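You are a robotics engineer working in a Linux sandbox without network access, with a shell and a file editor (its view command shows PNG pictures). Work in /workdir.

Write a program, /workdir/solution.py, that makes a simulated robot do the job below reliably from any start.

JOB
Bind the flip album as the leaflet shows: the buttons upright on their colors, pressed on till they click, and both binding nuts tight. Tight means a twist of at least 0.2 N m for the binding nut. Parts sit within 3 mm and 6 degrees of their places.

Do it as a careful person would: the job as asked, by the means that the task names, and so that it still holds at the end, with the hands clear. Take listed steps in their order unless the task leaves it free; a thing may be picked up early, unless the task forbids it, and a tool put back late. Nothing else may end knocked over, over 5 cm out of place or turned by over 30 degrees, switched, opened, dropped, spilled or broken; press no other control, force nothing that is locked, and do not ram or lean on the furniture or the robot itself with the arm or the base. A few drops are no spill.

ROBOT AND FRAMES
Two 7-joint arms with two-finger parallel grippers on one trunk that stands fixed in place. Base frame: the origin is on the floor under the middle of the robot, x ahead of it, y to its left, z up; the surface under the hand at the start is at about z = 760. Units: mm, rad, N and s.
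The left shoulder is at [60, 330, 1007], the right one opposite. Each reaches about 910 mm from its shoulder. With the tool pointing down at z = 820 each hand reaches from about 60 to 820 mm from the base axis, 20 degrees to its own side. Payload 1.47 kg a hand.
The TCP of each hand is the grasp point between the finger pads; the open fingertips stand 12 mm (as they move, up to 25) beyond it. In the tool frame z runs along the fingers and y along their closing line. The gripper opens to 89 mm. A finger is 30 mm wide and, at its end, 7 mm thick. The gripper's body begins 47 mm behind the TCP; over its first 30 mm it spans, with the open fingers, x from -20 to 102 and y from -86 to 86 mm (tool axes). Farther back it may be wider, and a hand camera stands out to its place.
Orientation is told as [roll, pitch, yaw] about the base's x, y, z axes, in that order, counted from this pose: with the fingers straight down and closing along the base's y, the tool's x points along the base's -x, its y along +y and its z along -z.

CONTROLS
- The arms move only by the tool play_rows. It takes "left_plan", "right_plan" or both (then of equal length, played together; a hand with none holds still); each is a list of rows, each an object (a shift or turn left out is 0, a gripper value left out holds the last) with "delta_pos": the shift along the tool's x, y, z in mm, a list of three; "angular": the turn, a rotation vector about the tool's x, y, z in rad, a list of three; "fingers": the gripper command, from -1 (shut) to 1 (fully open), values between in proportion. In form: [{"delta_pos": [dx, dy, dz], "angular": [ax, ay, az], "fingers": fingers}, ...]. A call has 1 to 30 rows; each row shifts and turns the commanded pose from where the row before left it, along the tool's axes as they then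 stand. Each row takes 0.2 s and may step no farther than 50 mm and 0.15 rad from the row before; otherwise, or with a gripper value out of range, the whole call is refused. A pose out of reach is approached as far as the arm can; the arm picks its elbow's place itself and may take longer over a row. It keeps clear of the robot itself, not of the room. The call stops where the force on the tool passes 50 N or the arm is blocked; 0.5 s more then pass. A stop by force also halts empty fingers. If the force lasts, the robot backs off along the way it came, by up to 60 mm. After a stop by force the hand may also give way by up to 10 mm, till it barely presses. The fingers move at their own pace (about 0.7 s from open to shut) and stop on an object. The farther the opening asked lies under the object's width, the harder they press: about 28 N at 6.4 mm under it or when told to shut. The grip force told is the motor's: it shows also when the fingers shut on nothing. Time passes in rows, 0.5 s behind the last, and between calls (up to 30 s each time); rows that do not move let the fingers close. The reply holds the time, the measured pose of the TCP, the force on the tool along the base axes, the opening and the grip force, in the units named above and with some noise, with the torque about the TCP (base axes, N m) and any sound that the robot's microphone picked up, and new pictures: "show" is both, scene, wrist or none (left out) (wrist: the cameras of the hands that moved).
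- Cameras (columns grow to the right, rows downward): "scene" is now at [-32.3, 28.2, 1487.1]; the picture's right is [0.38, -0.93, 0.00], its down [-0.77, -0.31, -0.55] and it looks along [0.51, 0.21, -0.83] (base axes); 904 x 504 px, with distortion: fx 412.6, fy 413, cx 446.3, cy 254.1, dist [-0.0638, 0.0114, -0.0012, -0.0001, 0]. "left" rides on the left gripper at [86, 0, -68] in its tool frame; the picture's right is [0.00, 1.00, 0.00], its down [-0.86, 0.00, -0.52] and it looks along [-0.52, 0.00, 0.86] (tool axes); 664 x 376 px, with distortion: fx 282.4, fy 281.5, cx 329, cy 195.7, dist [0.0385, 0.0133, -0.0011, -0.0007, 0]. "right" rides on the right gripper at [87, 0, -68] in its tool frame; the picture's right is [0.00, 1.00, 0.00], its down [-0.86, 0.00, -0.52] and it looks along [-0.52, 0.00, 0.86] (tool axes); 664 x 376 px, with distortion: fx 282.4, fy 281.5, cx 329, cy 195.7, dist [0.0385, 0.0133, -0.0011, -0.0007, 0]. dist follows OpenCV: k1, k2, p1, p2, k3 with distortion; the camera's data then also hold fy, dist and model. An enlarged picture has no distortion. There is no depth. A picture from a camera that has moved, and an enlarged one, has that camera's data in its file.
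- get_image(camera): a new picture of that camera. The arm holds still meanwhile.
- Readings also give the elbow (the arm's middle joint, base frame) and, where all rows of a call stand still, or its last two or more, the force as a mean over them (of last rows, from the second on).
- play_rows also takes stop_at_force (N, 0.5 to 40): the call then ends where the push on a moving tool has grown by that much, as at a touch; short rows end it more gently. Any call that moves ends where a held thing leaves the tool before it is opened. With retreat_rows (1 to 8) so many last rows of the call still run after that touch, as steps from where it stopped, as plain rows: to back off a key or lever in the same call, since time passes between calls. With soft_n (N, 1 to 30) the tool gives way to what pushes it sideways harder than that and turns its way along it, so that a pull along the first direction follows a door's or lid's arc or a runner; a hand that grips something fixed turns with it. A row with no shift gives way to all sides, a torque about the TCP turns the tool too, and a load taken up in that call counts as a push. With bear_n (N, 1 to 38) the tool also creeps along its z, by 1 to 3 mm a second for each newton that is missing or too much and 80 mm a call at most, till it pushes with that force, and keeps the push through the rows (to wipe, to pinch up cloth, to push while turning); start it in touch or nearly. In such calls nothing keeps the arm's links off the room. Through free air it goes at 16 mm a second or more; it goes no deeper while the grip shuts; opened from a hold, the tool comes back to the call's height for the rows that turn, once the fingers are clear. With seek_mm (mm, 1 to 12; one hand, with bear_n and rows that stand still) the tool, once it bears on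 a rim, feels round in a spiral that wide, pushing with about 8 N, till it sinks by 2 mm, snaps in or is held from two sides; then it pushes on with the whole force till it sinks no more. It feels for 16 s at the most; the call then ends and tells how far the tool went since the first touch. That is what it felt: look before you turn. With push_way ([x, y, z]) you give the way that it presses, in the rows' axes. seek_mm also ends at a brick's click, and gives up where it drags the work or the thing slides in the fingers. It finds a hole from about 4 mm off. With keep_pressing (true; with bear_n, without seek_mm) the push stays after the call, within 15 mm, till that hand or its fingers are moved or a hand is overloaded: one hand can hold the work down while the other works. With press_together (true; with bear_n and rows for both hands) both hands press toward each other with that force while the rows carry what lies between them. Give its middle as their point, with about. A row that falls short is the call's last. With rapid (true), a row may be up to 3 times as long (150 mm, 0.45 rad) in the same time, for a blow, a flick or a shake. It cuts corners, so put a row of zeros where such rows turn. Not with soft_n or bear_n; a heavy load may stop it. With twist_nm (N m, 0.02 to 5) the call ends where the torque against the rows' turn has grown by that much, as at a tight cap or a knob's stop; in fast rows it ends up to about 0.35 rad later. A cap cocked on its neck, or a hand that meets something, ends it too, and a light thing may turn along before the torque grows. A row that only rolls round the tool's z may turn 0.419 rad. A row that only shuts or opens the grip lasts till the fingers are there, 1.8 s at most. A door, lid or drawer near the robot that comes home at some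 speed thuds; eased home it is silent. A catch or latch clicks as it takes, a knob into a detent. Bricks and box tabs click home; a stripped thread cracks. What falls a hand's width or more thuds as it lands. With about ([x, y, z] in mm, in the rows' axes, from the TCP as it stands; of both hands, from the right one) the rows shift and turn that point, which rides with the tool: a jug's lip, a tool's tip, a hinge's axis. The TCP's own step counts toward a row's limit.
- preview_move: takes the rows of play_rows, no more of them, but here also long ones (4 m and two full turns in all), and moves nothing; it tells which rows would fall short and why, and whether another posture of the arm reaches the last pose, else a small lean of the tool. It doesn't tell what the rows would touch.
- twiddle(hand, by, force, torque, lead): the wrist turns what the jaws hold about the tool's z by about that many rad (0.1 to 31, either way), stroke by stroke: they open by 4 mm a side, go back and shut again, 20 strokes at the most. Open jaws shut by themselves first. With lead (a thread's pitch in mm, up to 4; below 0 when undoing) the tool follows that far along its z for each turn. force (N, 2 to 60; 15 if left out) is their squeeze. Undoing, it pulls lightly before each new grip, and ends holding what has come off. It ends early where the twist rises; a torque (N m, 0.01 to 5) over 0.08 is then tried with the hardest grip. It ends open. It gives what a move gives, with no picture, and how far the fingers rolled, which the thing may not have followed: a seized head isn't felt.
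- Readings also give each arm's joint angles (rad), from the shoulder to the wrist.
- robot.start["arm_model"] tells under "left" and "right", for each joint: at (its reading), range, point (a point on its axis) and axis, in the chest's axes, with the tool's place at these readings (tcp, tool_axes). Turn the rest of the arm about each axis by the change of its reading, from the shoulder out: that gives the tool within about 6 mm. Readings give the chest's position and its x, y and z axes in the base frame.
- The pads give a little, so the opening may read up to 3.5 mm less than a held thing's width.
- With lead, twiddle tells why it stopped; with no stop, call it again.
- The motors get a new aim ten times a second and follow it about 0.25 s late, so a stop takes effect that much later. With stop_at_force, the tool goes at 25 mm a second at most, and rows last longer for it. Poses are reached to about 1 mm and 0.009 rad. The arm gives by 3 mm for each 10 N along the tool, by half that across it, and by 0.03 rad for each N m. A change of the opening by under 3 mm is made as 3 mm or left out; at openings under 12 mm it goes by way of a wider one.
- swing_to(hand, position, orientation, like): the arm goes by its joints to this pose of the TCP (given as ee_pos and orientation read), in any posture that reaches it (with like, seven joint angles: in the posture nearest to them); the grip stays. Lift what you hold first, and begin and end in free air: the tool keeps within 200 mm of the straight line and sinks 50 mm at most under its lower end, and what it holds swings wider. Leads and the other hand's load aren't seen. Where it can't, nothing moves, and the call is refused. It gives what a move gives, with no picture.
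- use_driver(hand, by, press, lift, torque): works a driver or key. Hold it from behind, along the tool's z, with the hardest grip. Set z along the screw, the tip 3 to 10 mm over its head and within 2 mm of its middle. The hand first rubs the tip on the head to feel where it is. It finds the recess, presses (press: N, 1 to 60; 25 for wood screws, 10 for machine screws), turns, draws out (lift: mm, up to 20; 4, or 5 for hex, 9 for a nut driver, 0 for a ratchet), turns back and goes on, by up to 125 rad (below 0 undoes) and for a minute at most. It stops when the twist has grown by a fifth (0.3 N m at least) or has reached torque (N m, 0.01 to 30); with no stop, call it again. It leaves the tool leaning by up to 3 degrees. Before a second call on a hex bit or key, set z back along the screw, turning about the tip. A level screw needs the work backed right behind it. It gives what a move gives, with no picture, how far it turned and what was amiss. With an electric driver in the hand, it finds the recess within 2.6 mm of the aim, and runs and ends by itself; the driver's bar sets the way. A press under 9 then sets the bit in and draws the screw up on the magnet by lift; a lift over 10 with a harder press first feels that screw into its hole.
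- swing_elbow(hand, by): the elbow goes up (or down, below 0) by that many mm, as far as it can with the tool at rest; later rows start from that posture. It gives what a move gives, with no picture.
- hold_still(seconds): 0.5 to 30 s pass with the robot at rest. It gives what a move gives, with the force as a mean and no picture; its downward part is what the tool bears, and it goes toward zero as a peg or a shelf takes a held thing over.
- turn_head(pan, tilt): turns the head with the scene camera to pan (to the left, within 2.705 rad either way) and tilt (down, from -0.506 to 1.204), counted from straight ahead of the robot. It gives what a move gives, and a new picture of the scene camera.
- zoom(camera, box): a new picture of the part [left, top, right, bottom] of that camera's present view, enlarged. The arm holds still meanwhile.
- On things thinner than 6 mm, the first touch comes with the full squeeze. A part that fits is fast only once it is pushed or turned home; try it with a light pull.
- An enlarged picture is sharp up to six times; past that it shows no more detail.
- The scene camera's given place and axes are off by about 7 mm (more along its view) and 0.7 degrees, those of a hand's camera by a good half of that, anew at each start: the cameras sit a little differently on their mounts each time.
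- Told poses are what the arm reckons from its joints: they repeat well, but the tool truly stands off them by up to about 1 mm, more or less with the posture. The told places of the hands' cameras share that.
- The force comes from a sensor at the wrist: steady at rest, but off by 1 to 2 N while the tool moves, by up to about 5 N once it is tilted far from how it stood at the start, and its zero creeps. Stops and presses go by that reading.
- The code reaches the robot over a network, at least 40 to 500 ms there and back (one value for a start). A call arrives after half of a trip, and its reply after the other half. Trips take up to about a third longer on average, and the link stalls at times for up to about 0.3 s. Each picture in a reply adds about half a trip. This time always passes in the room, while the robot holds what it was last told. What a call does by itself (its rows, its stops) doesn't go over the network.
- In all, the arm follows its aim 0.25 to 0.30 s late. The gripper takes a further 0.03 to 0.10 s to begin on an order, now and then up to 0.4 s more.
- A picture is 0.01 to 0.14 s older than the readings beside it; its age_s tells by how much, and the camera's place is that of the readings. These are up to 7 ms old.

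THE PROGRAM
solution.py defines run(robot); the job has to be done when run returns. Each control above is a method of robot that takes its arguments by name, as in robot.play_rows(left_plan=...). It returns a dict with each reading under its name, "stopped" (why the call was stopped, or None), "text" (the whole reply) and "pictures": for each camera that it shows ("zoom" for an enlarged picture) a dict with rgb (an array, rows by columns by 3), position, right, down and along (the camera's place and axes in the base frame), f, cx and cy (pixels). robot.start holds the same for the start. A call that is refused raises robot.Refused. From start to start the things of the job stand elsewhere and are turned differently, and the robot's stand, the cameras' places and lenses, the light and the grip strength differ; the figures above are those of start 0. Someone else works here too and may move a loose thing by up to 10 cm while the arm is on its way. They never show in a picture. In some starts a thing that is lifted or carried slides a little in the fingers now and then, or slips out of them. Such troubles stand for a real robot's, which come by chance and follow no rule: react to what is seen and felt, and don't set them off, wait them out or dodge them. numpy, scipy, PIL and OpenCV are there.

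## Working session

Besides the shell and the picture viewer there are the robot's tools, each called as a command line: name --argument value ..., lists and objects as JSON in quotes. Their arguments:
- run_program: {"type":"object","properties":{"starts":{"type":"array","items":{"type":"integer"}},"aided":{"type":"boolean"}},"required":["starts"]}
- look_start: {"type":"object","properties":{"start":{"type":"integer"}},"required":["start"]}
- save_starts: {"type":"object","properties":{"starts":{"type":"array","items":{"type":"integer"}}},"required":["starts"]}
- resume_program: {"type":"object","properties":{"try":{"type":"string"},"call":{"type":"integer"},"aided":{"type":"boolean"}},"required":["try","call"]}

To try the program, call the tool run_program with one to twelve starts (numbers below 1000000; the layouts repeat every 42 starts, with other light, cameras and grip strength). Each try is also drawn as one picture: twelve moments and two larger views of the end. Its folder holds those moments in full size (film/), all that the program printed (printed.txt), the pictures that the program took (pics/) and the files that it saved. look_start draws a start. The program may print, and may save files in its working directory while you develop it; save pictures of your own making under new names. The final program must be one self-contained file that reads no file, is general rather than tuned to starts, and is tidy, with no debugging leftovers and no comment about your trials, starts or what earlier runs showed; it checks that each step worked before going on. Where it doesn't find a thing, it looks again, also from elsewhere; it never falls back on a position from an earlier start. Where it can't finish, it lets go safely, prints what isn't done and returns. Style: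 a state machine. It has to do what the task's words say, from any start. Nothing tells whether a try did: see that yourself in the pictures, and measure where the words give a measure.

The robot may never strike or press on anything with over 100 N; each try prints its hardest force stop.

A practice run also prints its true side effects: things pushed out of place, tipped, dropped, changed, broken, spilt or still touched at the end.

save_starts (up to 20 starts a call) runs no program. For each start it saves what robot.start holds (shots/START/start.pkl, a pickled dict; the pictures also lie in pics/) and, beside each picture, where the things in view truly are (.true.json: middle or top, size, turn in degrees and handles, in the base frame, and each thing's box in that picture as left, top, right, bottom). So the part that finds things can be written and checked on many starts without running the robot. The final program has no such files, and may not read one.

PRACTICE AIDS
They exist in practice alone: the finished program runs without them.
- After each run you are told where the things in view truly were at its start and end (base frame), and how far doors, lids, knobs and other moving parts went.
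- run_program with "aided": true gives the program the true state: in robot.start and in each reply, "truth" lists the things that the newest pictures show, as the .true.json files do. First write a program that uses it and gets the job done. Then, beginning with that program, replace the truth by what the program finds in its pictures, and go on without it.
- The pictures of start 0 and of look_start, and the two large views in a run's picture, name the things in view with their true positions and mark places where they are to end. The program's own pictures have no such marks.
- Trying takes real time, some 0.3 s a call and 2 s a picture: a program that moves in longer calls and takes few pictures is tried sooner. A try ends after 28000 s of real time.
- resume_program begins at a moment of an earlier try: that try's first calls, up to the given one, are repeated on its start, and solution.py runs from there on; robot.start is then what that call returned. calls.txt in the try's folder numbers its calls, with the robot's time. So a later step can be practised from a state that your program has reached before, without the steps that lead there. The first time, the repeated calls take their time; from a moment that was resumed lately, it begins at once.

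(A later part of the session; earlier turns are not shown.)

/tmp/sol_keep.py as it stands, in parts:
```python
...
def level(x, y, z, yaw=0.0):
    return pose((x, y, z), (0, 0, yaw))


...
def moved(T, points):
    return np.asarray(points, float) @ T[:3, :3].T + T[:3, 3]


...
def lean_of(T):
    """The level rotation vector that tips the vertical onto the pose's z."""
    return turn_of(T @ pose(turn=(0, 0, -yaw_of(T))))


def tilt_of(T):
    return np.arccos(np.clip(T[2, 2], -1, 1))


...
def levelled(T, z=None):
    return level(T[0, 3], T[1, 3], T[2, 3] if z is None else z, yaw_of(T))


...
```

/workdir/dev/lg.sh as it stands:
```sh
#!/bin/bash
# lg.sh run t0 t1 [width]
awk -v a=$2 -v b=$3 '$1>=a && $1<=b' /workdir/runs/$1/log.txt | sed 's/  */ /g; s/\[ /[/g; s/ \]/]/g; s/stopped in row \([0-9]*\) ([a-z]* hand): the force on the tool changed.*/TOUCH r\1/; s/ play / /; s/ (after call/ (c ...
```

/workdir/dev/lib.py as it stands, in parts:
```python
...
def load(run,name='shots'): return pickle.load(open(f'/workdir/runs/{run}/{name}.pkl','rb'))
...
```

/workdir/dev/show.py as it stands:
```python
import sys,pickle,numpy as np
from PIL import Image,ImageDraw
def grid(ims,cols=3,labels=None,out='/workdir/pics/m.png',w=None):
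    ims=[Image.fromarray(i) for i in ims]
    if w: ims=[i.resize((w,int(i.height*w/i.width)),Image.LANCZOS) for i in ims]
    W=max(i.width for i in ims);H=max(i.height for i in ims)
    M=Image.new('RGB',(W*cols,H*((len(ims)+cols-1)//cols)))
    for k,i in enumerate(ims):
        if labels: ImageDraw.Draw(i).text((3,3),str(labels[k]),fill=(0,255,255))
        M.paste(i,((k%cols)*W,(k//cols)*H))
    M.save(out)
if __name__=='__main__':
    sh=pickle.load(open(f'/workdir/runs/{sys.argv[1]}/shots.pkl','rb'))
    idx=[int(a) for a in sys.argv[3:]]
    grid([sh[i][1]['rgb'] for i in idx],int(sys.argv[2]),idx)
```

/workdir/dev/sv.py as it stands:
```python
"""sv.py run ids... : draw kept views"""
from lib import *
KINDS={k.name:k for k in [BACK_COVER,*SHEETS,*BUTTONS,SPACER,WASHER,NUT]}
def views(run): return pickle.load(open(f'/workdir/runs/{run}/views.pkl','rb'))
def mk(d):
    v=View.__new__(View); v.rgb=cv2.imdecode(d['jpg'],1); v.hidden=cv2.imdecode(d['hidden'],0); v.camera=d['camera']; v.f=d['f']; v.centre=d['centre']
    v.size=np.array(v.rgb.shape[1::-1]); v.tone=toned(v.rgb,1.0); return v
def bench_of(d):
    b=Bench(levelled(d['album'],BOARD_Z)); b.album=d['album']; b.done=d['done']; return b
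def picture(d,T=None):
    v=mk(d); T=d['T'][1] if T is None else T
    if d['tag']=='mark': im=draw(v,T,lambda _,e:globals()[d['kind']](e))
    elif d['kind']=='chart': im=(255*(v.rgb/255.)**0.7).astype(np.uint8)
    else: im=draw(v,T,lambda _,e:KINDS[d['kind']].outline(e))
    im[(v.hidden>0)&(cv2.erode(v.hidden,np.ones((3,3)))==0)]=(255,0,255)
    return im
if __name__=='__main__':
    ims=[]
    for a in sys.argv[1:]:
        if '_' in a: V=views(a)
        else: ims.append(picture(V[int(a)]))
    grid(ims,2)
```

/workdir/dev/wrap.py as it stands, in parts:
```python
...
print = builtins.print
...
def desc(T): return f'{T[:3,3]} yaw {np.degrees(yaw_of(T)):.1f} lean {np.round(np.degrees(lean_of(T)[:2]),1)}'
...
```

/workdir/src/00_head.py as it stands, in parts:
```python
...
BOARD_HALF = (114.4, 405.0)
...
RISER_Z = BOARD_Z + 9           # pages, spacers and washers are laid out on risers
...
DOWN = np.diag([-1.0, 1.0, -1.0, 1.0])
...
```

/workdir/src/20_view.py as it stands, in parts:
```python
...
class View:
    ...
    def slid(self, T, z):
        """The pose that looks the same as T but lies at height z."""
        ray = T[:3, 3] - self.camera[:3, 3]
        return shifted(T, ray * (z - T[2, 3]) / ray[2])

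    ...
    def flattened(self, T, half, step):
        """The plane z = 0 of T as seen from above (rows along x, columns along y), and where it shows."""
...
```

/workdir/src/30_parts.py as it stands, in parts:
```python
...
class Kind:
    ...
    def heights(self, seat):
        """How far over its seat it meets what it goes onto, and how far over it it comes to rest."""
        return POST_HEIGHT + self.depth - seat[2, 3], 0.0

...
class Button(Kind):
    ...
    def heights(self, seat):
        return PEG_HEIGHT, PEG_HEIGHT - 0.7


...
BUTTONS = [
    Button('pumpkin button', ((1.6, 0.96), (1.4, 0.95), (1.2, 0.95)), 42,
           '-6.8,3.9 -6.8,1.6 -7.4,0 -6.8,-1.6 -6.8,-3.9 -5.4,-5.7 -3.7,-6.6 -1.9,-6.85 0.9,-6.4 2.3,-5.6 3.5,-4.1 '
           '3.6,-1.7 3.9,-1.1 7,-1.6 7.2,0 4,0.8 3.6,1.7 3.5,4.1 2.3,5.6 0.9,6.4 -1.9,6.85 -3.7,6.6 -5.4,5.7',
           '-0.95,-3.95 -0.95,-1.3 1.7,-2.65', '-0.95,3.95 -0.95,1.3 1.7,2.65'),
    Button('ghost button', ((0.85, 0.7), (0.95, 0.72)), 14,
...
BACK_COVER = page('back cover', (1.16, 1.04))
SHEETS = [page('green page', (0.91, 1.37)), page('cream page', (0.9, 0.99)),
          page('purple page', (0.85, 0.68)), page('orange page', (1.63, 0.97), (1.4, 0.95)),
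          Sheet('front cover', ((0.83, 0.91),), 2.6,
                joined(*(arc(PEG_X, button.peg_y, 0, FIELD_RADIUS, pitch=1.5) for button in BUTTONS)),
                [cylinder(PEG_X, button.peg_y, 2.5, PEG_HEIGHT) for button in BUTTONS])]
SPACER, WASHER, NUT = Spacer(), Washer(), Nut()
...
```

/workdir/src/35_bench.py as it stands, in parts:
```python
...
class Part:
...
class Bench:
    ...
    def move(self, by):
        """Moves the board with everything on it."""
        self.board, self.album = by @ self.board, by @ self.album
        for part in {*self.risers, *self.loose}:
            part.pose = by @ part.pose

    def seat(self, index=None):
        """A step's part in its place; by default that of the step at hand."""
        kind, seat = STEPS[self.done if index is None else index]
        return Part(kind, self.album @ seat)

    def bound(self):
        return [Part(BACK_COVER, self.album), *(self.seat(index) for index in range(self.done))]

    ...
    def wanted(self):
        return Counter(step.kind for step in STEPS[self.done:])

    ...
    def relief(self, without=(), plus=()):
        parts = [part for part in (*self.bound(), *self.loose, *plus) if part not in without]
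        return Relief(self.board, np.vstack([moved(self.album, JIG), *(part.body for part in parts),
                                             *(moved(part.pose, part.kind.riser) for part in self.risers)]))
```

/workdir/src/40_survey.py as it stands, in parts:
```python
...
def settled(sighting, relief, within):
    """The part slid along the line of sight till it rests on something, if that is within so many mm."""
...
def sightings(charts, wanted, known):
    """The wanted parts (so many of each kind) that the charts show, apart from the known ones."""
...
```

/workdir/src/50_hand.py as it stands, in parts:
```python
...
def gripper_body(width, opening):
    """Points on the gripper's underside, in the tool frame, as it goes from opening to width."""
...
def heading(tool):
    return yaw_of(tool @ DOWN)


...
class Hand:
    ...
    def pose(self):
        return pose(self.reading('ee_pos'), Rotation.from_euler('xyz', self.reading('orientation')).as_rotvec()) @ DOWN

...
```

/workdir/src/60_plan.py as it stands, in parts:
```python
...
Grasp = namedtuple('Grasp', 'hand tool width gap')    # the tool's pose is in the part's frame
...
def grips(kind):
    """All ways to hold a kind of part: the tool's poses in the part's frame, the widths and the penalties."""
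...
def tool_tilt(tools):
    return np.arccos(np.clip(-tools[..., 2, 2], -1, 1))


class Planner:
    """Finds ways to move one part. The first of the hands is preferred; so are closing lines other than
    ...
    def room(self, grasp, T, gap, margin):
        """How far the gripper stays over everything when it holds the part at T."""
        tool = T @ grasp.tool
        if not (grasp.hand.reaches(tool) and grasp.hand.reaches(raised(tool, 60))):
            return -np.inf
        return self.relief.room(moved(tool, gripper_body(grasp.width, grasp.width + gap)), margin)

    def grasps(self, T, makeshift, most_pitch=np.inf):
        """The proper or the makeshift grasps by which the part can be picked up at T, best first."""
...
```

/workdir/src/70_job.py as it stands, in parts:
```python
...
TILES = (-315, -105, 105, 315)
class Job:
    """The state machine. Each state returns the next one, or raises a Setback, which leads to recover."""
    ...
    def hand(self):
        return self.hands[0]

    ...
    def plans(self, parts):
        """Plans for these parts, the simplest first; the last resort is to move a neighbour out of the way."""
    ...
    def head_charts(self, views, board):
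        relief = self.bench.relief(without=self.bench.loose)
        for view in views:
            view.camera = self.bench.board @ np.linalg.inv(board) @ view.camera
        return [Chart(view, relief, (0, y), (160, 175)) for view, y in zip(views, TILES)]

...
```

```bash
cd /workdir; dev/lg.sh 027_start9 462 612 200 | grep -E "plan|measure|TOUCH|SETB|PICK|19\.|  *l 1 " | cut -c1-200 | head -50; cd dev; export OMP_NUM_THREADS=1 OPENBLAS_NUM_THREADS=1; python sv.py 027_start9 $(grep "measure.*pumpkin" ../runs/027_start9/log.txt | sed 's/.*measure#\([0-9]*\).*/\1/' | sed -n '1p;3p;5p;8p')
```

```text
 463.3 measure#54 front cover 0.93 shift [0.03 -0.39 1.28] turn [-0.22 -0.25 0.13] [425.19 180.22 821.49] yaw 0.5 lean [-0.2 -0.2] | err [0.19 0.23 0.39] true yaw -90.0 tilt 0
 463.3 plan pumpkin button left RELAY gap 6 w 22 G [3.86 2.23 19.52] yaw -150.0 lean [-5.2 8.9] tool [554.65 35.24 789.55] yaw 2.6 lean [0.5 -10.3] goal [435.89 60.29 776.] yaw 0.1 lean [0. 0.] cpu 1.
 468.5 measure#55 pumpkin button 1.00 shift [-1.35 0.12 1.32] turn [0.3 -0.38 -0.24] [557.75 35.56 771.36] yaw 152.4 lean [-0.1 0.5] | err [-0.29 0.55 1.36] true yaw 62.0 tilt 0
 468.5 plan pumpkin button left RELAY gap 12 w 22 G [5.18 2.99 20.48] yaw -150.0 lean [2.3 -4.] tool [552.27 35.35 790.59] yaw 2.4 lean [-0.2 4.6] goal [485.7 180.36 776.] yaw -29.9 lean [0. 0.] cpu 1
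 468.5 PICK step 10 (c 263)
 479.9 c267 l 8 3.0 [552.2 35.3 796.5] [-0.01 0.08 0.04] F [0.4 0. 1.1] w 34.0 0.3 TOUCH r8
 479.9 !! SETBACK the fingers met something over the pumpkin button
 481.4 plan pumpkin button left RELAY gap 12 w 22 G [5.18 2.99 20.48] yaw -150.0 lean [2.3 -4.] tool [552.27 35.35 790.59] yaw 2.4 lean [-0.2 4.6] goal [485.7 180.36 776.] yaw -29.9 lean [0. 0.] cpu 1
 484.3 measure#56 pumpkin button 0.99 shift [-0.46 -0.59 0.64] turn [0.25 -0.29 0.09] [557.79 35. 770.75] yaw 152.4 lean [-0.1 0.4] | err [-0.24 -0. 0.75] true yaw 62.0 tilt 0
 484.3 plan pumpkin button left RELAY gap 12 w 22 G [2.58 1.49 19.57] yaw -150.0 lean [-12.9 22.3] tool [555.11 34.9 789.57] yaw 2.4 lean [1.1 -25.8] goal [435.89 60.29 776.] yaw 0.1 lean [0. 0.] cpu 
 484.3 PICK step 10 (c 270)
 496.5 c274 l 9 3.0 [555.2 34.9 794.6] [0. -0.45 0.04] F [-0.1 0.2 1.6] w 34.0 0.1 TOUCH r9
 496.5 !! SETBACK the fingers met something over the pumpkin button
 498.2 plan pumpkin button left RELAY gap 12 w 22 G [2.58 1.49 19.57] yaw -150.0 lean [-12.9 22.3] tool [555.11 34.9 789.57] yaw 2.4 lean [1.1 -25.8] goal [435.89 60.29 776.] yaw 0.1 lean [0. 0.] cpu 
 501.5 measure#57 pumpkin button 1.00 shift [-0.32 0.61 0.91] turn [0.27 -0.29 0.08] [557.77 35.64 770.91] yaw 152.5 lean [-0.1 0.4] | err [-0.26 0.63 0.91] true yaw 62.0 tilt 0
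 501.5 plan pumpkin button left RELAY gap 12 w 22 G [2.58 1.49 19.57] yaw -150.0 lean [-12.9 22.3] tool [555.2 35.54 789.48] yaw 2.5 lean [1.1 -25.8] goal [435.89 60.29 776.] yaw 0.1 lean [0. 0.] cpu 
 501.5 PICK step 10 (c 277)
 513.5 c281 l 8 3.0 [555.5 35.5 794.4] [0. -0.45 0.04] F [0.2 -0.2 1.1] w 34.0 0.3 TOUCH r8
 513.5 !! SETBACK the fingers met something over the pumpkin button
 515.2 plan pumpkin button left RELAY gap 12 w 22 G [2.58 1.49 19.57] yaw -150.0 lean [-12.9 22.3] tool [555.2 35.54 789.48] yaw 2.5 lean [1.1 -25.8] goal [435.89 60.29 776.] yaw 0.1 lean [0. 0.] cpu 
 518.5 measure#58 pumpkin button 1.00 shift [-1.45 0.43 0.15] turn [0.39 -0.35 -0.18] [556.73 36.1 770.05] yaw 152.3 lean [-0.2 0.5] | err [-1.32 1.09 0.05] true yaw 62.0 tilt 0
 518.5 plan pumpkin button left RELAY gap 12 w 22 G [-0.24 -0.14 21.17] yaw -150.0 lean [-8.6 14.9] tool [557. 36.11 791.23] yaw 2.3 lean [0.7 -17.2] goal [435.89 60.29 776.] yaw 0.1 lean [0. 0.] cpu 
 518.5 PICK step 10 (c 284)
 530.3 c288 l 8 3.0 [557.6 35.1 794.8] [-0.01 -0.3 0.04] F [-0.1 0.1 1.6] w 34.0 0.1 TOUCH r8
 530.3 !! SETBACK the fingers met something over the pumpkin button
 532.2 plan pumpkin button left RELAY gap 12 w 22 G [-0.24 -0.14 21.17] yaw -150.0 lean [-8.6 14.9] tool [557. 36.11 791.23] yaw 2.3 lean [0.7 -17.2] goal [435.89 60.29 776.] yaw 0.1 lean [0. 0.] cpu 
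 535.3 measure#59 pumpkin button 1.00 shift [1.15 -0.64 0.78] turn [0.31 -0.31 0.1] [557.87 35.46 770.83] yaw 152.4 lean [-0.1 0.4] | err [-0.16 0.45 0.83] true yaw 62.0 tilt 0
 535.3 plan pumpkin button left RELAY gap 12 w 22 G [2.58 1.49 19.57] yaw -150.0 lean [-12.9 22.3] tool [555.2 35.35 789.65] yaw 2.4 lean [1.1 -25.8] goal [435.89 60.29 776.] yaw 0.1 lean [0. 0.] cpu 
 535.3 PICK step 10 (c 291)
 547.2 c295 l 9 3.0 [554.7 35.2 794.1] [0. -0.45 0.05] F [0. 0.1 1.2] w 34.0 0.4 TOUCH r9
 547.2 !! SETBACK the fingers met something over the pumpkin button
 548.8 plan pumpkin button left RELAY gap 12 w 22 G [2.58 1.49 19.57] yaw -150.0 lean [-12.9 22.3] tool [555.2 35.35 789.65] yaw 2.4 lean [1.1 -25.8] goal [435.89 60.29 776.] yaw 0.1 lean [0. 0.] cpu 
 552.2 measure#60 pumpkin button 1.00 shift [-0.49 0.09 1.23] turn [0.27 -0.38 0.04] [557.69 35.57 771.31] yaw 152.5 lean [-0.1 0.5] | err [-0.35 0.56 1.31] true yaw 62.0 tilt 0
 552.2 plan pumpkin button left RELAY gap 12 w 22 G [2.58 1.49 19.57] yaw -150.0 lean [-12.9 22.3] tool [555.21 35.47 789.63] yaw 2.5 lean [1.1 -25.8] goal [435.89 60.29 776.] yaw 0.1 lean [0. 0.] cpu
 552.2 PICK step 10 (c 298)
 564.3 c302 l 9 3.0 [554.6 34.8 793.4] [-0. -0.45 0.04] F [-0.3 -0.1 1.5] w 34.0 0.2 TOUCH r9
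 564.3 !! SETBACK the fingers met something over the pumpkin button
 565.9 plan pumpkin button left RELAY gap 12 w 22 G [2.58 1.49 19.57] yaw -150.0 lean [-12.9 22.3] tool [555.21 35.47 789.63] yaw 2.5 lean [1.1 -25.8] goal [435.89 60.29 776.] yaw 0.1 lean [0. 0.] cpu
 569.2 measure#61 pumpkin button 1.00 shift [-0.47 -0.29 0.86] turn [0.24 -0.37 -0.05] [557.73 35.3 770.92] yaw 152.4 lean [-0. 0.4] | err [-0.31 0.3 0.92] true yaw 62.0 tilt 0
 569.2 plan pumpkin button left RELAY gap 12 w 22 G [2.58 1.49 19.57] yaw -150.0 lean [-12.9 22.3] tool [555.15 35.2 789.49] yaw 2.4 lean [1.1 -25.8] goal [435.89 60.29 776.] yaw 0.1 lean [0. 0.] cpu 
 569.2 PICK step 10 (c 305)
 581.0 c309 l 8 3.0 [554.8 34.8 793.4] [-0. -0.45 0.04] F [-0.1 -0.3 1.] w 34.0 0.2 TOUCH r8
 581.0 !! SETBACK the fingers met something over the pumpkin button
 582.6 c310 l 4 [554.8 36. 819.7] [0. -0.45 0.04] F [0.2 0. 0.3] w 34.0 0.1 
 582.6 plan pumpkin button left RELAY gap 12 w 22 G [2.58 1.49 19.57] yaw -150.0 lean [-12.9 22.3] tool [555.15 35.2 789.49] yaw 2.4 lean [1.1 -25.8] goal [435.89 60.29 776.] yaw 0.1 lean [0. 0.] cpu 
 585.9 measure#62 pumpkin button 1.00 shift [-0.21 0.57 0.84] turn [0.14 -0.42 0.02] [557.92 35.9 770.76] yaw 152.5 lean [0.1 0.4] | err [-0.11 0.91 0.76] true yaw 62.0 tilt 0
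 585.9 plan pumpkin button left RELAY gap 12 w 22 G [2.58 1.49 19.57] yaw -150.0 lean [-12.9 22.3] tool [555.24 35.8 789.58] yaw 2.5 lean [1.1 -25.8] goal [435.89 60.29 776.] yaw 0.1 lean [0. 0.] cpu 
 585.9 PICK step 10 (c 312)
 597.8 c316 l 8 3.0 [554.8 34.6 792.3] [0. -0.46 0.04] F [0.3 0. 1.7] w 34.0 0.4 TOUCH r8
 599.6 c317 l 1 [554.5 34.7 792.8] [0. -0.46 0.04] F [-0.1 0.4 2.6] w 22.0 16.2 
```

View /workdir/pics/m.png

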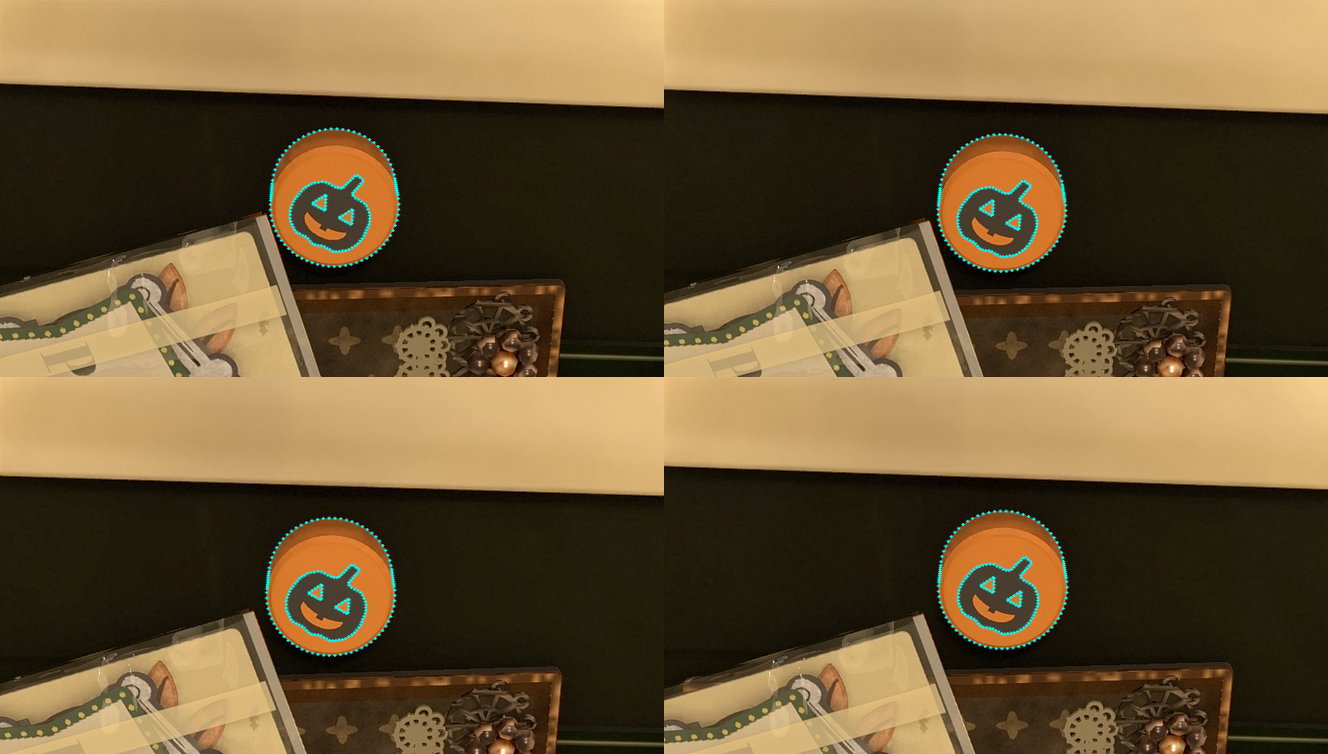

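```bash
cd /workdir; cat dev/p1.py; ls shots | tr '\n' ' '; ls runs | tr '\n' ' '; ls dev
```

```text
from lib import *
class R:
    start=pickle.load(open('/workdir/shots/0/start.pkl','rb'))
for s in map(int,sys.argv[1:]):
    vs,B,tr=pickle.load(open(f'/tmp/head{s}.pkl','rb'))
    job=Job(R); job.bench=b=Bench(B)
    for g in sightings(job.head_charts(vs,B),b.wanted(),b.bound()):
        _,part,view=g
        if len(part.kind.riser):
            b.risers.append(Part(part.kind, view.slid(levelled(part.pose), RISER_Z + part.kind.depth))); b.loose.append(b.risers[-1])
        else: b.loose.append(settled(g,b.relief(),15))
    out=[]
    while b.done<18:
        t0=time.time(); seat=b.seat()
        parts=sorted((p for p in b.loose if p.kind is seat.kind),key=lambda p:apart(p.pose,seat.pose))
        plan=next(filter(None,job.plans(parts)),None)
        if plan is None: out.append(f'NONE {seat.kind.name} {desc(np.linalg.inv(B)@parts[0].pose)}'); b.loose.remove(parts[0]); b.done+=1; continue
        g=plan.grasp; b.loose.remove(plan.part)
        v=next(viewpoints(g.hand,b.relief(),plan.part.pose[:3,3]+[0,0,6],heading(plan.part.pose@g.tool),110),None)
        if g.hand is not job.hand: job.hands.reverse()
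        dt=time.time()-t0
        out.append(f"{plan.part.kind.name[:3]}{g.hand.name[0].upper()}{'' if plan.binds else '>'}"+(f' t{tool_tilt(plan.part.pose@g.tool):.2f}' if tool_tilt(plan.part.pose@g.tool)>0.01 else '')+(' tight' if g.gap<12 else '')+(f' w{g.width}' if g.width==21.2 else '')+(' NOVIEW' if v is None else '')+(f' {dt:.0f}s' if dt>1 else ''))
        if plan.binds: b.done+=1
        else: b.loose.append(Part(plan.part.kind,levelled(plan.goal,BOARD_Z+plan.part.kind.depth)))
    print(s,B[:2,3],', '.join(out))
0 1 10 11 12 13 14 15 16 17 18 19 2 3 4 5 6 7 8 9 002_start1 003_start0 004_start0 005_start0 005_start1 005_start2 005_start3 005_start4 005_start5 005_start6 005_start7 005_start8 005_start9 006_start0 007_start0 008_start1 008_start2 008_start4 008_start6 009_start0 010_start0 011_start0 012_start1 012_start10 012_start11 012_start12 012_start2 012_start3 012_start4 012_start5 012_start6 012_start7 012_start8 012_start9 013_start2 013_start5 014_start0 015_start0 015_start1 015_start11 015_start12 015_start13 015_start17 015_start2 015_start3 015_start5 015_start6 015_start7 015_start9 016_start0 017_start0 018_start0 018_start13 018_start5 019_start13 020_start13 021_start13 022_start5 023_start13 024_start0 024_start13 024_start5 025_start0 025_start13 025_start5 026_start0 026_start13 026_start5 027_start0 027_start2 027_start5 027_start9 base.py
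c1.py
c2.py
c3.py
c4.py
c5.py
c6.py
calib_joint.pkl
calib_page.pkl
e0.npy
e_cam.npy
e_ee.npy
ed.py
fit0.py
g1.py
h1.py
h2.py
ins.py
lg.sh
lib.py
mont.py
ortho.py
p1.py
phys.py
phys0.py
phys2.py
phys3.py
phys4.py
phys5.py
phys6.py
s1.py
s2.py
s3.py
s4.py
show.py
sum.py
sv.py
t1.py
t2.py
t3.py
t4.py
t5.py
t6.py
tt.py
u1.py
u2.py
u3.py
u4.py
u5.py
u6.py
u7.py
u8.py
u9.py
v1.py
v2.py
v3.py
v4.py
v5.py
v6.py
v7.py
w1.py
w2.py
w3.py
w4.py
wrap.py
```

```bash
cd /workdir/dev; export OMP_NUM_THREADS=1 OPENBLAS_NUM_THREADS=1; cat > p0.py <<'E'
from lib import *
class R:
    start=pickle.load(open('/workdir/shots/0/start.pkl','rb'))
KINDS={k.name:k for k in [BACK_COVER,*SHEETS,*BUTTONS,SPACER,WASHER,NUT]}
import os
def setup(s):
    job=Job(R)
    if not os.path.exists(f'/tmp/bench{s}.pkl'):
        vs,B,tr=pickle.load(open(f'/tmp/head{s}.pkl','rb'))
        job.bench=b=Bench(B); L=[]
        for g in sightings(job.head_charts(vs,B),b.wanted(),b.bound()):
            _,part,view=g
            if len(part.kind.riser):
                b.risers.append(Part(part.kind, view.slid(levelled(part.pose), RISER_Z + part.kind.depth))); b.loose.append(b.risers[-1])
            else: b.loose.append(settled(g,b.relief(),15))
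        pickle.dump((B,[(p.kind.name,p.pose) for p in b.loose]),open(f'/tmp/bench{s}.pkl','wb'))
    B,L=pickle.load(open(f'/tmp/bench{s}.pkl','rb'))
    job.bench=b=Bench(B)
    for n,T in L:
        b.loose.append(Part(KINDS[n],T))
        if len(KINDS[n].riser): b.risers.append(b.loose[-1])
    return job
def advance(job,step):
    b=job.bench
    while b.done<step:
        k=b.seat().kind; b.loose.remove(next(p for p in b.loose if p.kind is k)); b.done+=1
if __name__=='__main__':
    for s in (0,1,2,3,5,6,7,9,11,12,13,17):
        job=setup(s); b=job.bench
        print(s,np.round(b.board[:2,3]),' | '.join(f'{p.kind.name[:3]} {np.round(moved(np.linalg.inv(b.board),p.pose[:3,3])).astype(int)} t{np.degrees(tilt_of(p.pose)):.0f}' for p in b.loose if not len(p.kind.riser)).replace('  ',' '))
E
python p0.py
```

```text
0 [475. 180.] cat [ 77 -186  10] t0 | bat [109 126 10] t0 | pum [-123 -162  7] t27 | gho [ 131 -105  4] t0 | nut [53 66 20] t0 | nut [-123 107  14] t0
1 [475. 180.] pum [ 33 -107  10] t0 | cat [128 -78  6] t17 | nut [79 48 20] t0 | gho [ 107 -200  10] t0 | nut [ 46 -190  20] t0 | bat [ 122 -136  7] t32
2 [475.  80.] pum [ 134 -119  4] t0 | cat [ 42 -144  10] t0 | nut [ 61 -91 20] t0 | nut [108  7 20] t0 | gho [-122 -25  7] t26 | bat [123 124  7] t24
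3 [425. 230.] pum [ 42 -137  10] t0 | cat [125 21  7] t21 | nut [123 137 14] t0 | nut [81 0 20] t0 | bat [80 41 10] t0 | gho [ 118 -142  9] t21
5 [625.  80.] cat [  7 -116  10] t0 | bat [ 130 -381  4] t0 | gho [101 -77 10] t0 | pum [-125 -273  8] t23 | nut [101 -20 20] t0 | nut [ 84 -165  20] t0
6 [525. 180.] pum [ 45 -183  10] t0 | nut [ 60 -225  20] t0 | bat [ 6 -80 10] t0 | cat [-106 -232  10] t0 | nut [119 274 17] t0 | gho [ -2 -412  8] t29
7 [575. -20.] cat [ 10 -192  10] t0 | bat [122 -89  7] t28 | nut [127 355 14] t0 | gho [-117 -144  2] t33 | nut [119 24 17] t0 | pum [ 123 -162  7] t28
9 [425. 180.] pum [ 133 -145  4] t0 | cat [ 63 -59 10] t0 | bat [ 110 -218  10] t0 | gho [127 43  4] t0 | nut [72 44 20] t0 | nut [-93 -72 20] t4
11 [425. 180.] pum [ -3 -422  4] t0 | gho [76 18 10] t0 | nut [ 14 -117  20] t0 | nut [124 169 14] t0 | bat [  6 -176  10] t0 | cat [-123 -48  9] t16
12 [575. 180.] cat [ 17 -217  10] t0 | pum [-121 -165  8] t32 | gho [-51 -67 10] t0 | nut [88 23 20] t0 | nut [ 64 -132  20] t0 | bat [ 119 -236  9] t18
13 [625. 130.] gho [ 40 -176  10] t0 | cat [-68 -69 10] t0 | pum [-124  70  7] t22 | bat [-123 -316  7] t23 | nut [ 37 -110  20] t0 | nut [95 24 20] t0
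17 [625.  80.] pum [ 132 -334  4] t0 | cat [ 20 -183  10] t0 | gho [ 47 -413  7] t24 | bat [ 18 -233  10] t0 | nut [ 31 -94 20] t0 | nut [121 -16 14] t0
```

```bash
cd /workdir/dev; export OMP_NUM_THREADS=1 OPENBLAS_NUM_THREADS=1; cat > p2.py <<'E'
from p0 import *
rng=np.random.default_rng(int(sys.argv[1]))
def leaning(kind,side,along,theta,yaw):
    # side: 0 back,1 left,2 front,3 right
    half=BOARD_HALF[side%2]
    rim=np.array([half+6/np.tan(theta),along,-6]); c=rim+kind.radius*np.array([-np.cos(theta),0,np.sin(theta)])+10*np.array([np.sin(theta),0,np.cos(theta)])
    return level(0,0,0,side*np.pi/2)@pose(c,(0,theta,0))@level(0,0,0,yaw)
n=0
for it in range(int(sys.argv[2])):
    job=setup(0); b=job.bench
    dx,dy=rng.choice([-50,0,50,100,150]),rng.choice([-200,-100,-50,0,50])
    b.move(level(dx,dy,0))
    nut=rng.random()<0.4
    advance(job,16+rng.integers(2) if nut else 10+rng.integers(4)); k=b.seat().kind
    b.loose=[p for p in b.loose if len(p.kind.riser)]
    mode=rng.choice(['table','board'] if nut else ['lean','lean','table','board']); side=rng.choice([0,0,0,2,2,3]) ; yaw=rng.uniform(-np.pi,np.pi)
    along=rng.uniform(-100,100) if side==3 else rng.uniform(-400,360)
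    if mode=='lean': T=leaning(k,side,along,rng.uniform(0.28,0.58),yaw)
    elif mode=='table': T=level(0,0,0,side*np.pi/2)@level(BOARD_HALF[side%2]+(6.2 if nut else 11.2)+rng.uniform(0,8),along,k.depth-6,yaw)
    else: T=level(rng.uniform(-110,110),rng.uniform(-400,360),k.depth,yaw)
    part=Part(k,b.board@T)
    if b.relief().room(part.body,3 if mode=='board' else 0)<(-0.5 if mode=='board' else -1.5): continue
    b.loose.append(part); part.seen_by=list(job.hands)
    t0=time.time(); plan=next(filter(None,job.plans([part])),None); dt=time.time()-t0; n+=1
    if plan is None or dt>8:
        P=Planner(b,job.hands,[],part)
        print('NONE' if plan is None else 'SLOW',k.name,b.done,mode,side,'board',dx,dy,desc(T),'grasps',[len(list(P.grasps(part.pose,m))) for m in (False,True)],f'{dt:.0f}s',flush=True)
print(n,'cases')
E
(timeout 500 python p2.py 1 130 > /tmp/p2a.txt &  timeout 500 python p2.py 2 130 > /tmp/p2b.txt; wait); cat /tmp/p2a.txt /tmp/p2b.txt | sed 's/  */ /g'
```

```text
NONE ghost button 11 lean 0 board 150 -100 [122.95 8.99 7.36] yaw 91.3 lean [ 0. 21.71] grasps [0, 0] 1s
NONE bat button 13 lean 0 board 150 50 [121.15 -78.74 7.83] yaw 142.1 lean [-0. 26.18] grasps [0, 0] 1s
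NONE bat button 13 lean 0 board 150 0 [ 120.17 -175.62 8.21] yaw -35.4 lean [-0. 30.6] grasps [0, 0] 0s
NONE cat button 12 lean 0 board 0 -50 [120.06 210.19 8.26] yaw 45.6 lean [-0. 31.31] grasps [0, 0] 1s
107 cases
NONE cat button 12 lean 0 board 150 50 [ 122.69 -271.77 7.42] yaw -156.5 lean [-0. 22.2] grasps [0, 0] 0s
NONE cat button 12 lean 0 board 150 0 [ 121.81 -192.85 7.63] yaw -87.4 lean [ 0. 24.21] grasps [0, 0] 0s
108 cases
```

```bash
cd /workdir/dev; export OMP_NUM_THREADS=1 OPENBLAS_NUM_THREADS=1; cat > p3.py <<'E'
from p0 import *
job=setup(0); b=job.bench; b.move(level(0,-50,0)); advance(job,12); k=b.seat().kind
b.loose=[p for p in b.loose if len(p.kind.riser)]
T=b.board@pose((120.06,210.19,8.26),(0,np.radians(31.31),0))@level(0,0,0,np.radians(45.6))
part=Part(k,T); P=Planner(b,job.hands,[],part)
tools,widths,costs=grips(k); out=[]
for t,w,c in zip(tools,widths,costs):
    tool=T@t
    if tool_tilt(tool)>0.7: continue
    g=Grasp(job.hands[0],t,w,6); r=P.room(g,T,6,1)
    if r>-20:
        pts=moved(tool,gripper_body(w,w+6)); i=np.argmin(pts[:,2]-P.relief.heights(pts,1))
        out.append((r,c,np.degrees(heading(tool)),np.degrees(lean_of(tool@DOWN)[:2]),gripper_body(w,w+6)[i],moved(np.linalg.inv(b.board),pts[i])))
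out.sort(key=lambda o:-o[0])
for o in out[:8]: print(o)
E
python p3.py | sed 's/np.float64//g; s/array//g'
```

```text
((-1.7546559230753473), (10.9), (-24.868276943979478), ([-16.09,   0.5 ]), ([15.5 , 20.8 , 24.92]), ([112.13, 234.95,  -1.75]))
((-2.0243182373947093), (10.9), (25.897060437840555), ([16.7 ,  0.79]), ([ 15.5 , -20.8 ,  24.92]), ([112.57, 185.4 ,  -2.02]))
((-2.6246425345257194), (11.4), (-24.868276943979478), ([-16.09,   0.5 ]), ([15.5 , 20.8 , 24.92]), ([104.86, 238.19,  -2.62]))
((-2.9302356933493456), (11.4), (25.897060437840555), ([16.7 ,  0.79]), ([ 15.5 , -20.8 ,  24.92]), ([105.37, 182.04,  -2.93]))
((-3.00366719469298), (2.1999999999999997), (-24.868276943979478), ([-16.09,   0.5 ]), ([15.5 , 20.8 , 24.92]), ([112.12, 234.59,  -3.  ]))
((-3.2693349968542407), (2.1999999999999997), (25.897060437840555), ([16.7 ,  0.79]), ([ 15.5 , -20.8 ,  24.92]), ([112.55, 185.77,  -3.27]))
((-3.853610286515277), (11.4), (-24.868276943979478), ([-16.09,   0.5 ]), ([ -50.,   50., -100.]), ([192.17, 265.24, 118.81]))
((-3.873653806143352), (2.6999999999999997), (-24.868276943979478), ([-16.09,   0.5 ]), ([15.5 , 20.8 , 24.92]), ([104.85, 237.83,  -3.87]))
```

```bash
cd /workdir/dev; export OMP_NUM_THREADS=1 OPENBLAS_NUM_THREADS=1; python - <<'E'
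from p0 import *
print([ (j['range']) for j in R.start['arm_model']['left']['joints']] if 'joints' in R.start['arm_model']['left'] else R.start['arm_model']['left'].keys())
job=setup(5); b=job.bench; advance(job,16)
print([(p.kind.name,p.pose[:3,3]) for p in b.loose])
b.loose=[p for p in b.loose if p.pose[1,3]<0]; part=b.loose[0]; part.seen_by=job.hands[:]
for T in (part.pose,level(710.95,-71.39,786.0,-0.04)):
    part.pose=T
    P=Planner(b,job.hands,[],part)
    G=list(islice(P.grasps(T,False),14))
    print([(g.hand.name[0],g.gap,round(float(tool_tilt(T@g.tool)),2)) for g in G])
    p=next(filter(None,job.plans([part])),None); print(p and (p.grasp.hand.name,p.binds,desc(p.goal)))
E
dev=1; grep -E "sightings#1(24|23)" -A2 ../runs/027_start5/log.txt | cut -c1-150
```

```text
dict_keys(['at', 'range', 'point', 'axis', 'slides', 'tcp', 'tool_axes'])
[('nut', array([726.27,  59.77, 785.91])), ('nut', array([709.1 , -84.85, 785.96]))]
[('r', 12, 0.0), ('r', 12, 0.0), ('r', 12, 0.0), ('r', 12, 0.0), ('r', 12, 0.0), ('r', 12, 0.0), ('r', 12, 0.0), ('r', 12, 0.0), ('r', 12, 0.0), ('r', 12, 0.0), ('r', 12, 0.0), ('r', 12, 0.0), ('r', 12, 0.0), ('r', 12, 0.0)]
('right', False, '[545.   5. 786.] yaw 150.0 lean [0. 0.]')
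[('r', 12, 0.08), ('r', 12, 0.08), ('r', 12, 0.08), ('r', 12, 0.08), ('r', 12, 0.08), ('r', 12, 0.08), ('r', 12, 0.08), ('r', 12, 0.08), ('r', 12, 0.08), ('r', 12, 0.08), ('r', 12, 0.08), ('r', 12, 0.08), ('r', 12, 0.08), ('r', 12, 0.0)]
('right', False, '[545.   5. 786.] yaw 150.0 lean [0. 0.]')
 2038.6    sightings#123 0 of 1 missing ['nut']
 2040.9       c737 play l 6  [ 605.3 -126.   950. ] [-0.15  0.13  1.56] F [ 0.8  0.4 -0.1] w 69.7 0.0   
 2040.9    sightings#124 1 of 1 missing []
 2040.9        nut 0.83 [  86.28 -150.7    22.33] yaw 0.5 lean [-1.4  0.1]
 2040.9 CHOOSE step 16 (after call 738)
```

```bash
cd /workdir/dev; export OMP_NUM_THREADS=1 OPENBLAS_NUM_THREADS=1; python - <<'E'
from p0 import *
print(R.start['arm_model']['left']['range'])
ims=[]
for s in (9,2,7):
    vs,B,tr=pickle.load(open(f'/tmp/head{s}.pkl','rb'))
    row=[]
    for v,y in zip(vs,TILES):
        im,sh=v.flattened(B@level(130,y,0),(65,105),0.6)
        row.append((255*(im/255.)**0.6).astype(np.uint8)[:, :-1]*sh[:, :-1,None])
    ims.append(np.hstack(row)[::-1,::-1])
cv2.imwrite('../pics/m.png',np.vstack(ims)[:,:,::-1])
E
```

```text
[[-3.05433, 3.05433], [-2.02458, 2.05949], [-3.05433, 3.05433], [-0.05236, 3.15905], [-3.05433, 3.05433], [-1.65806, 3.10669], [-3.05433, 3.05433]]
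```

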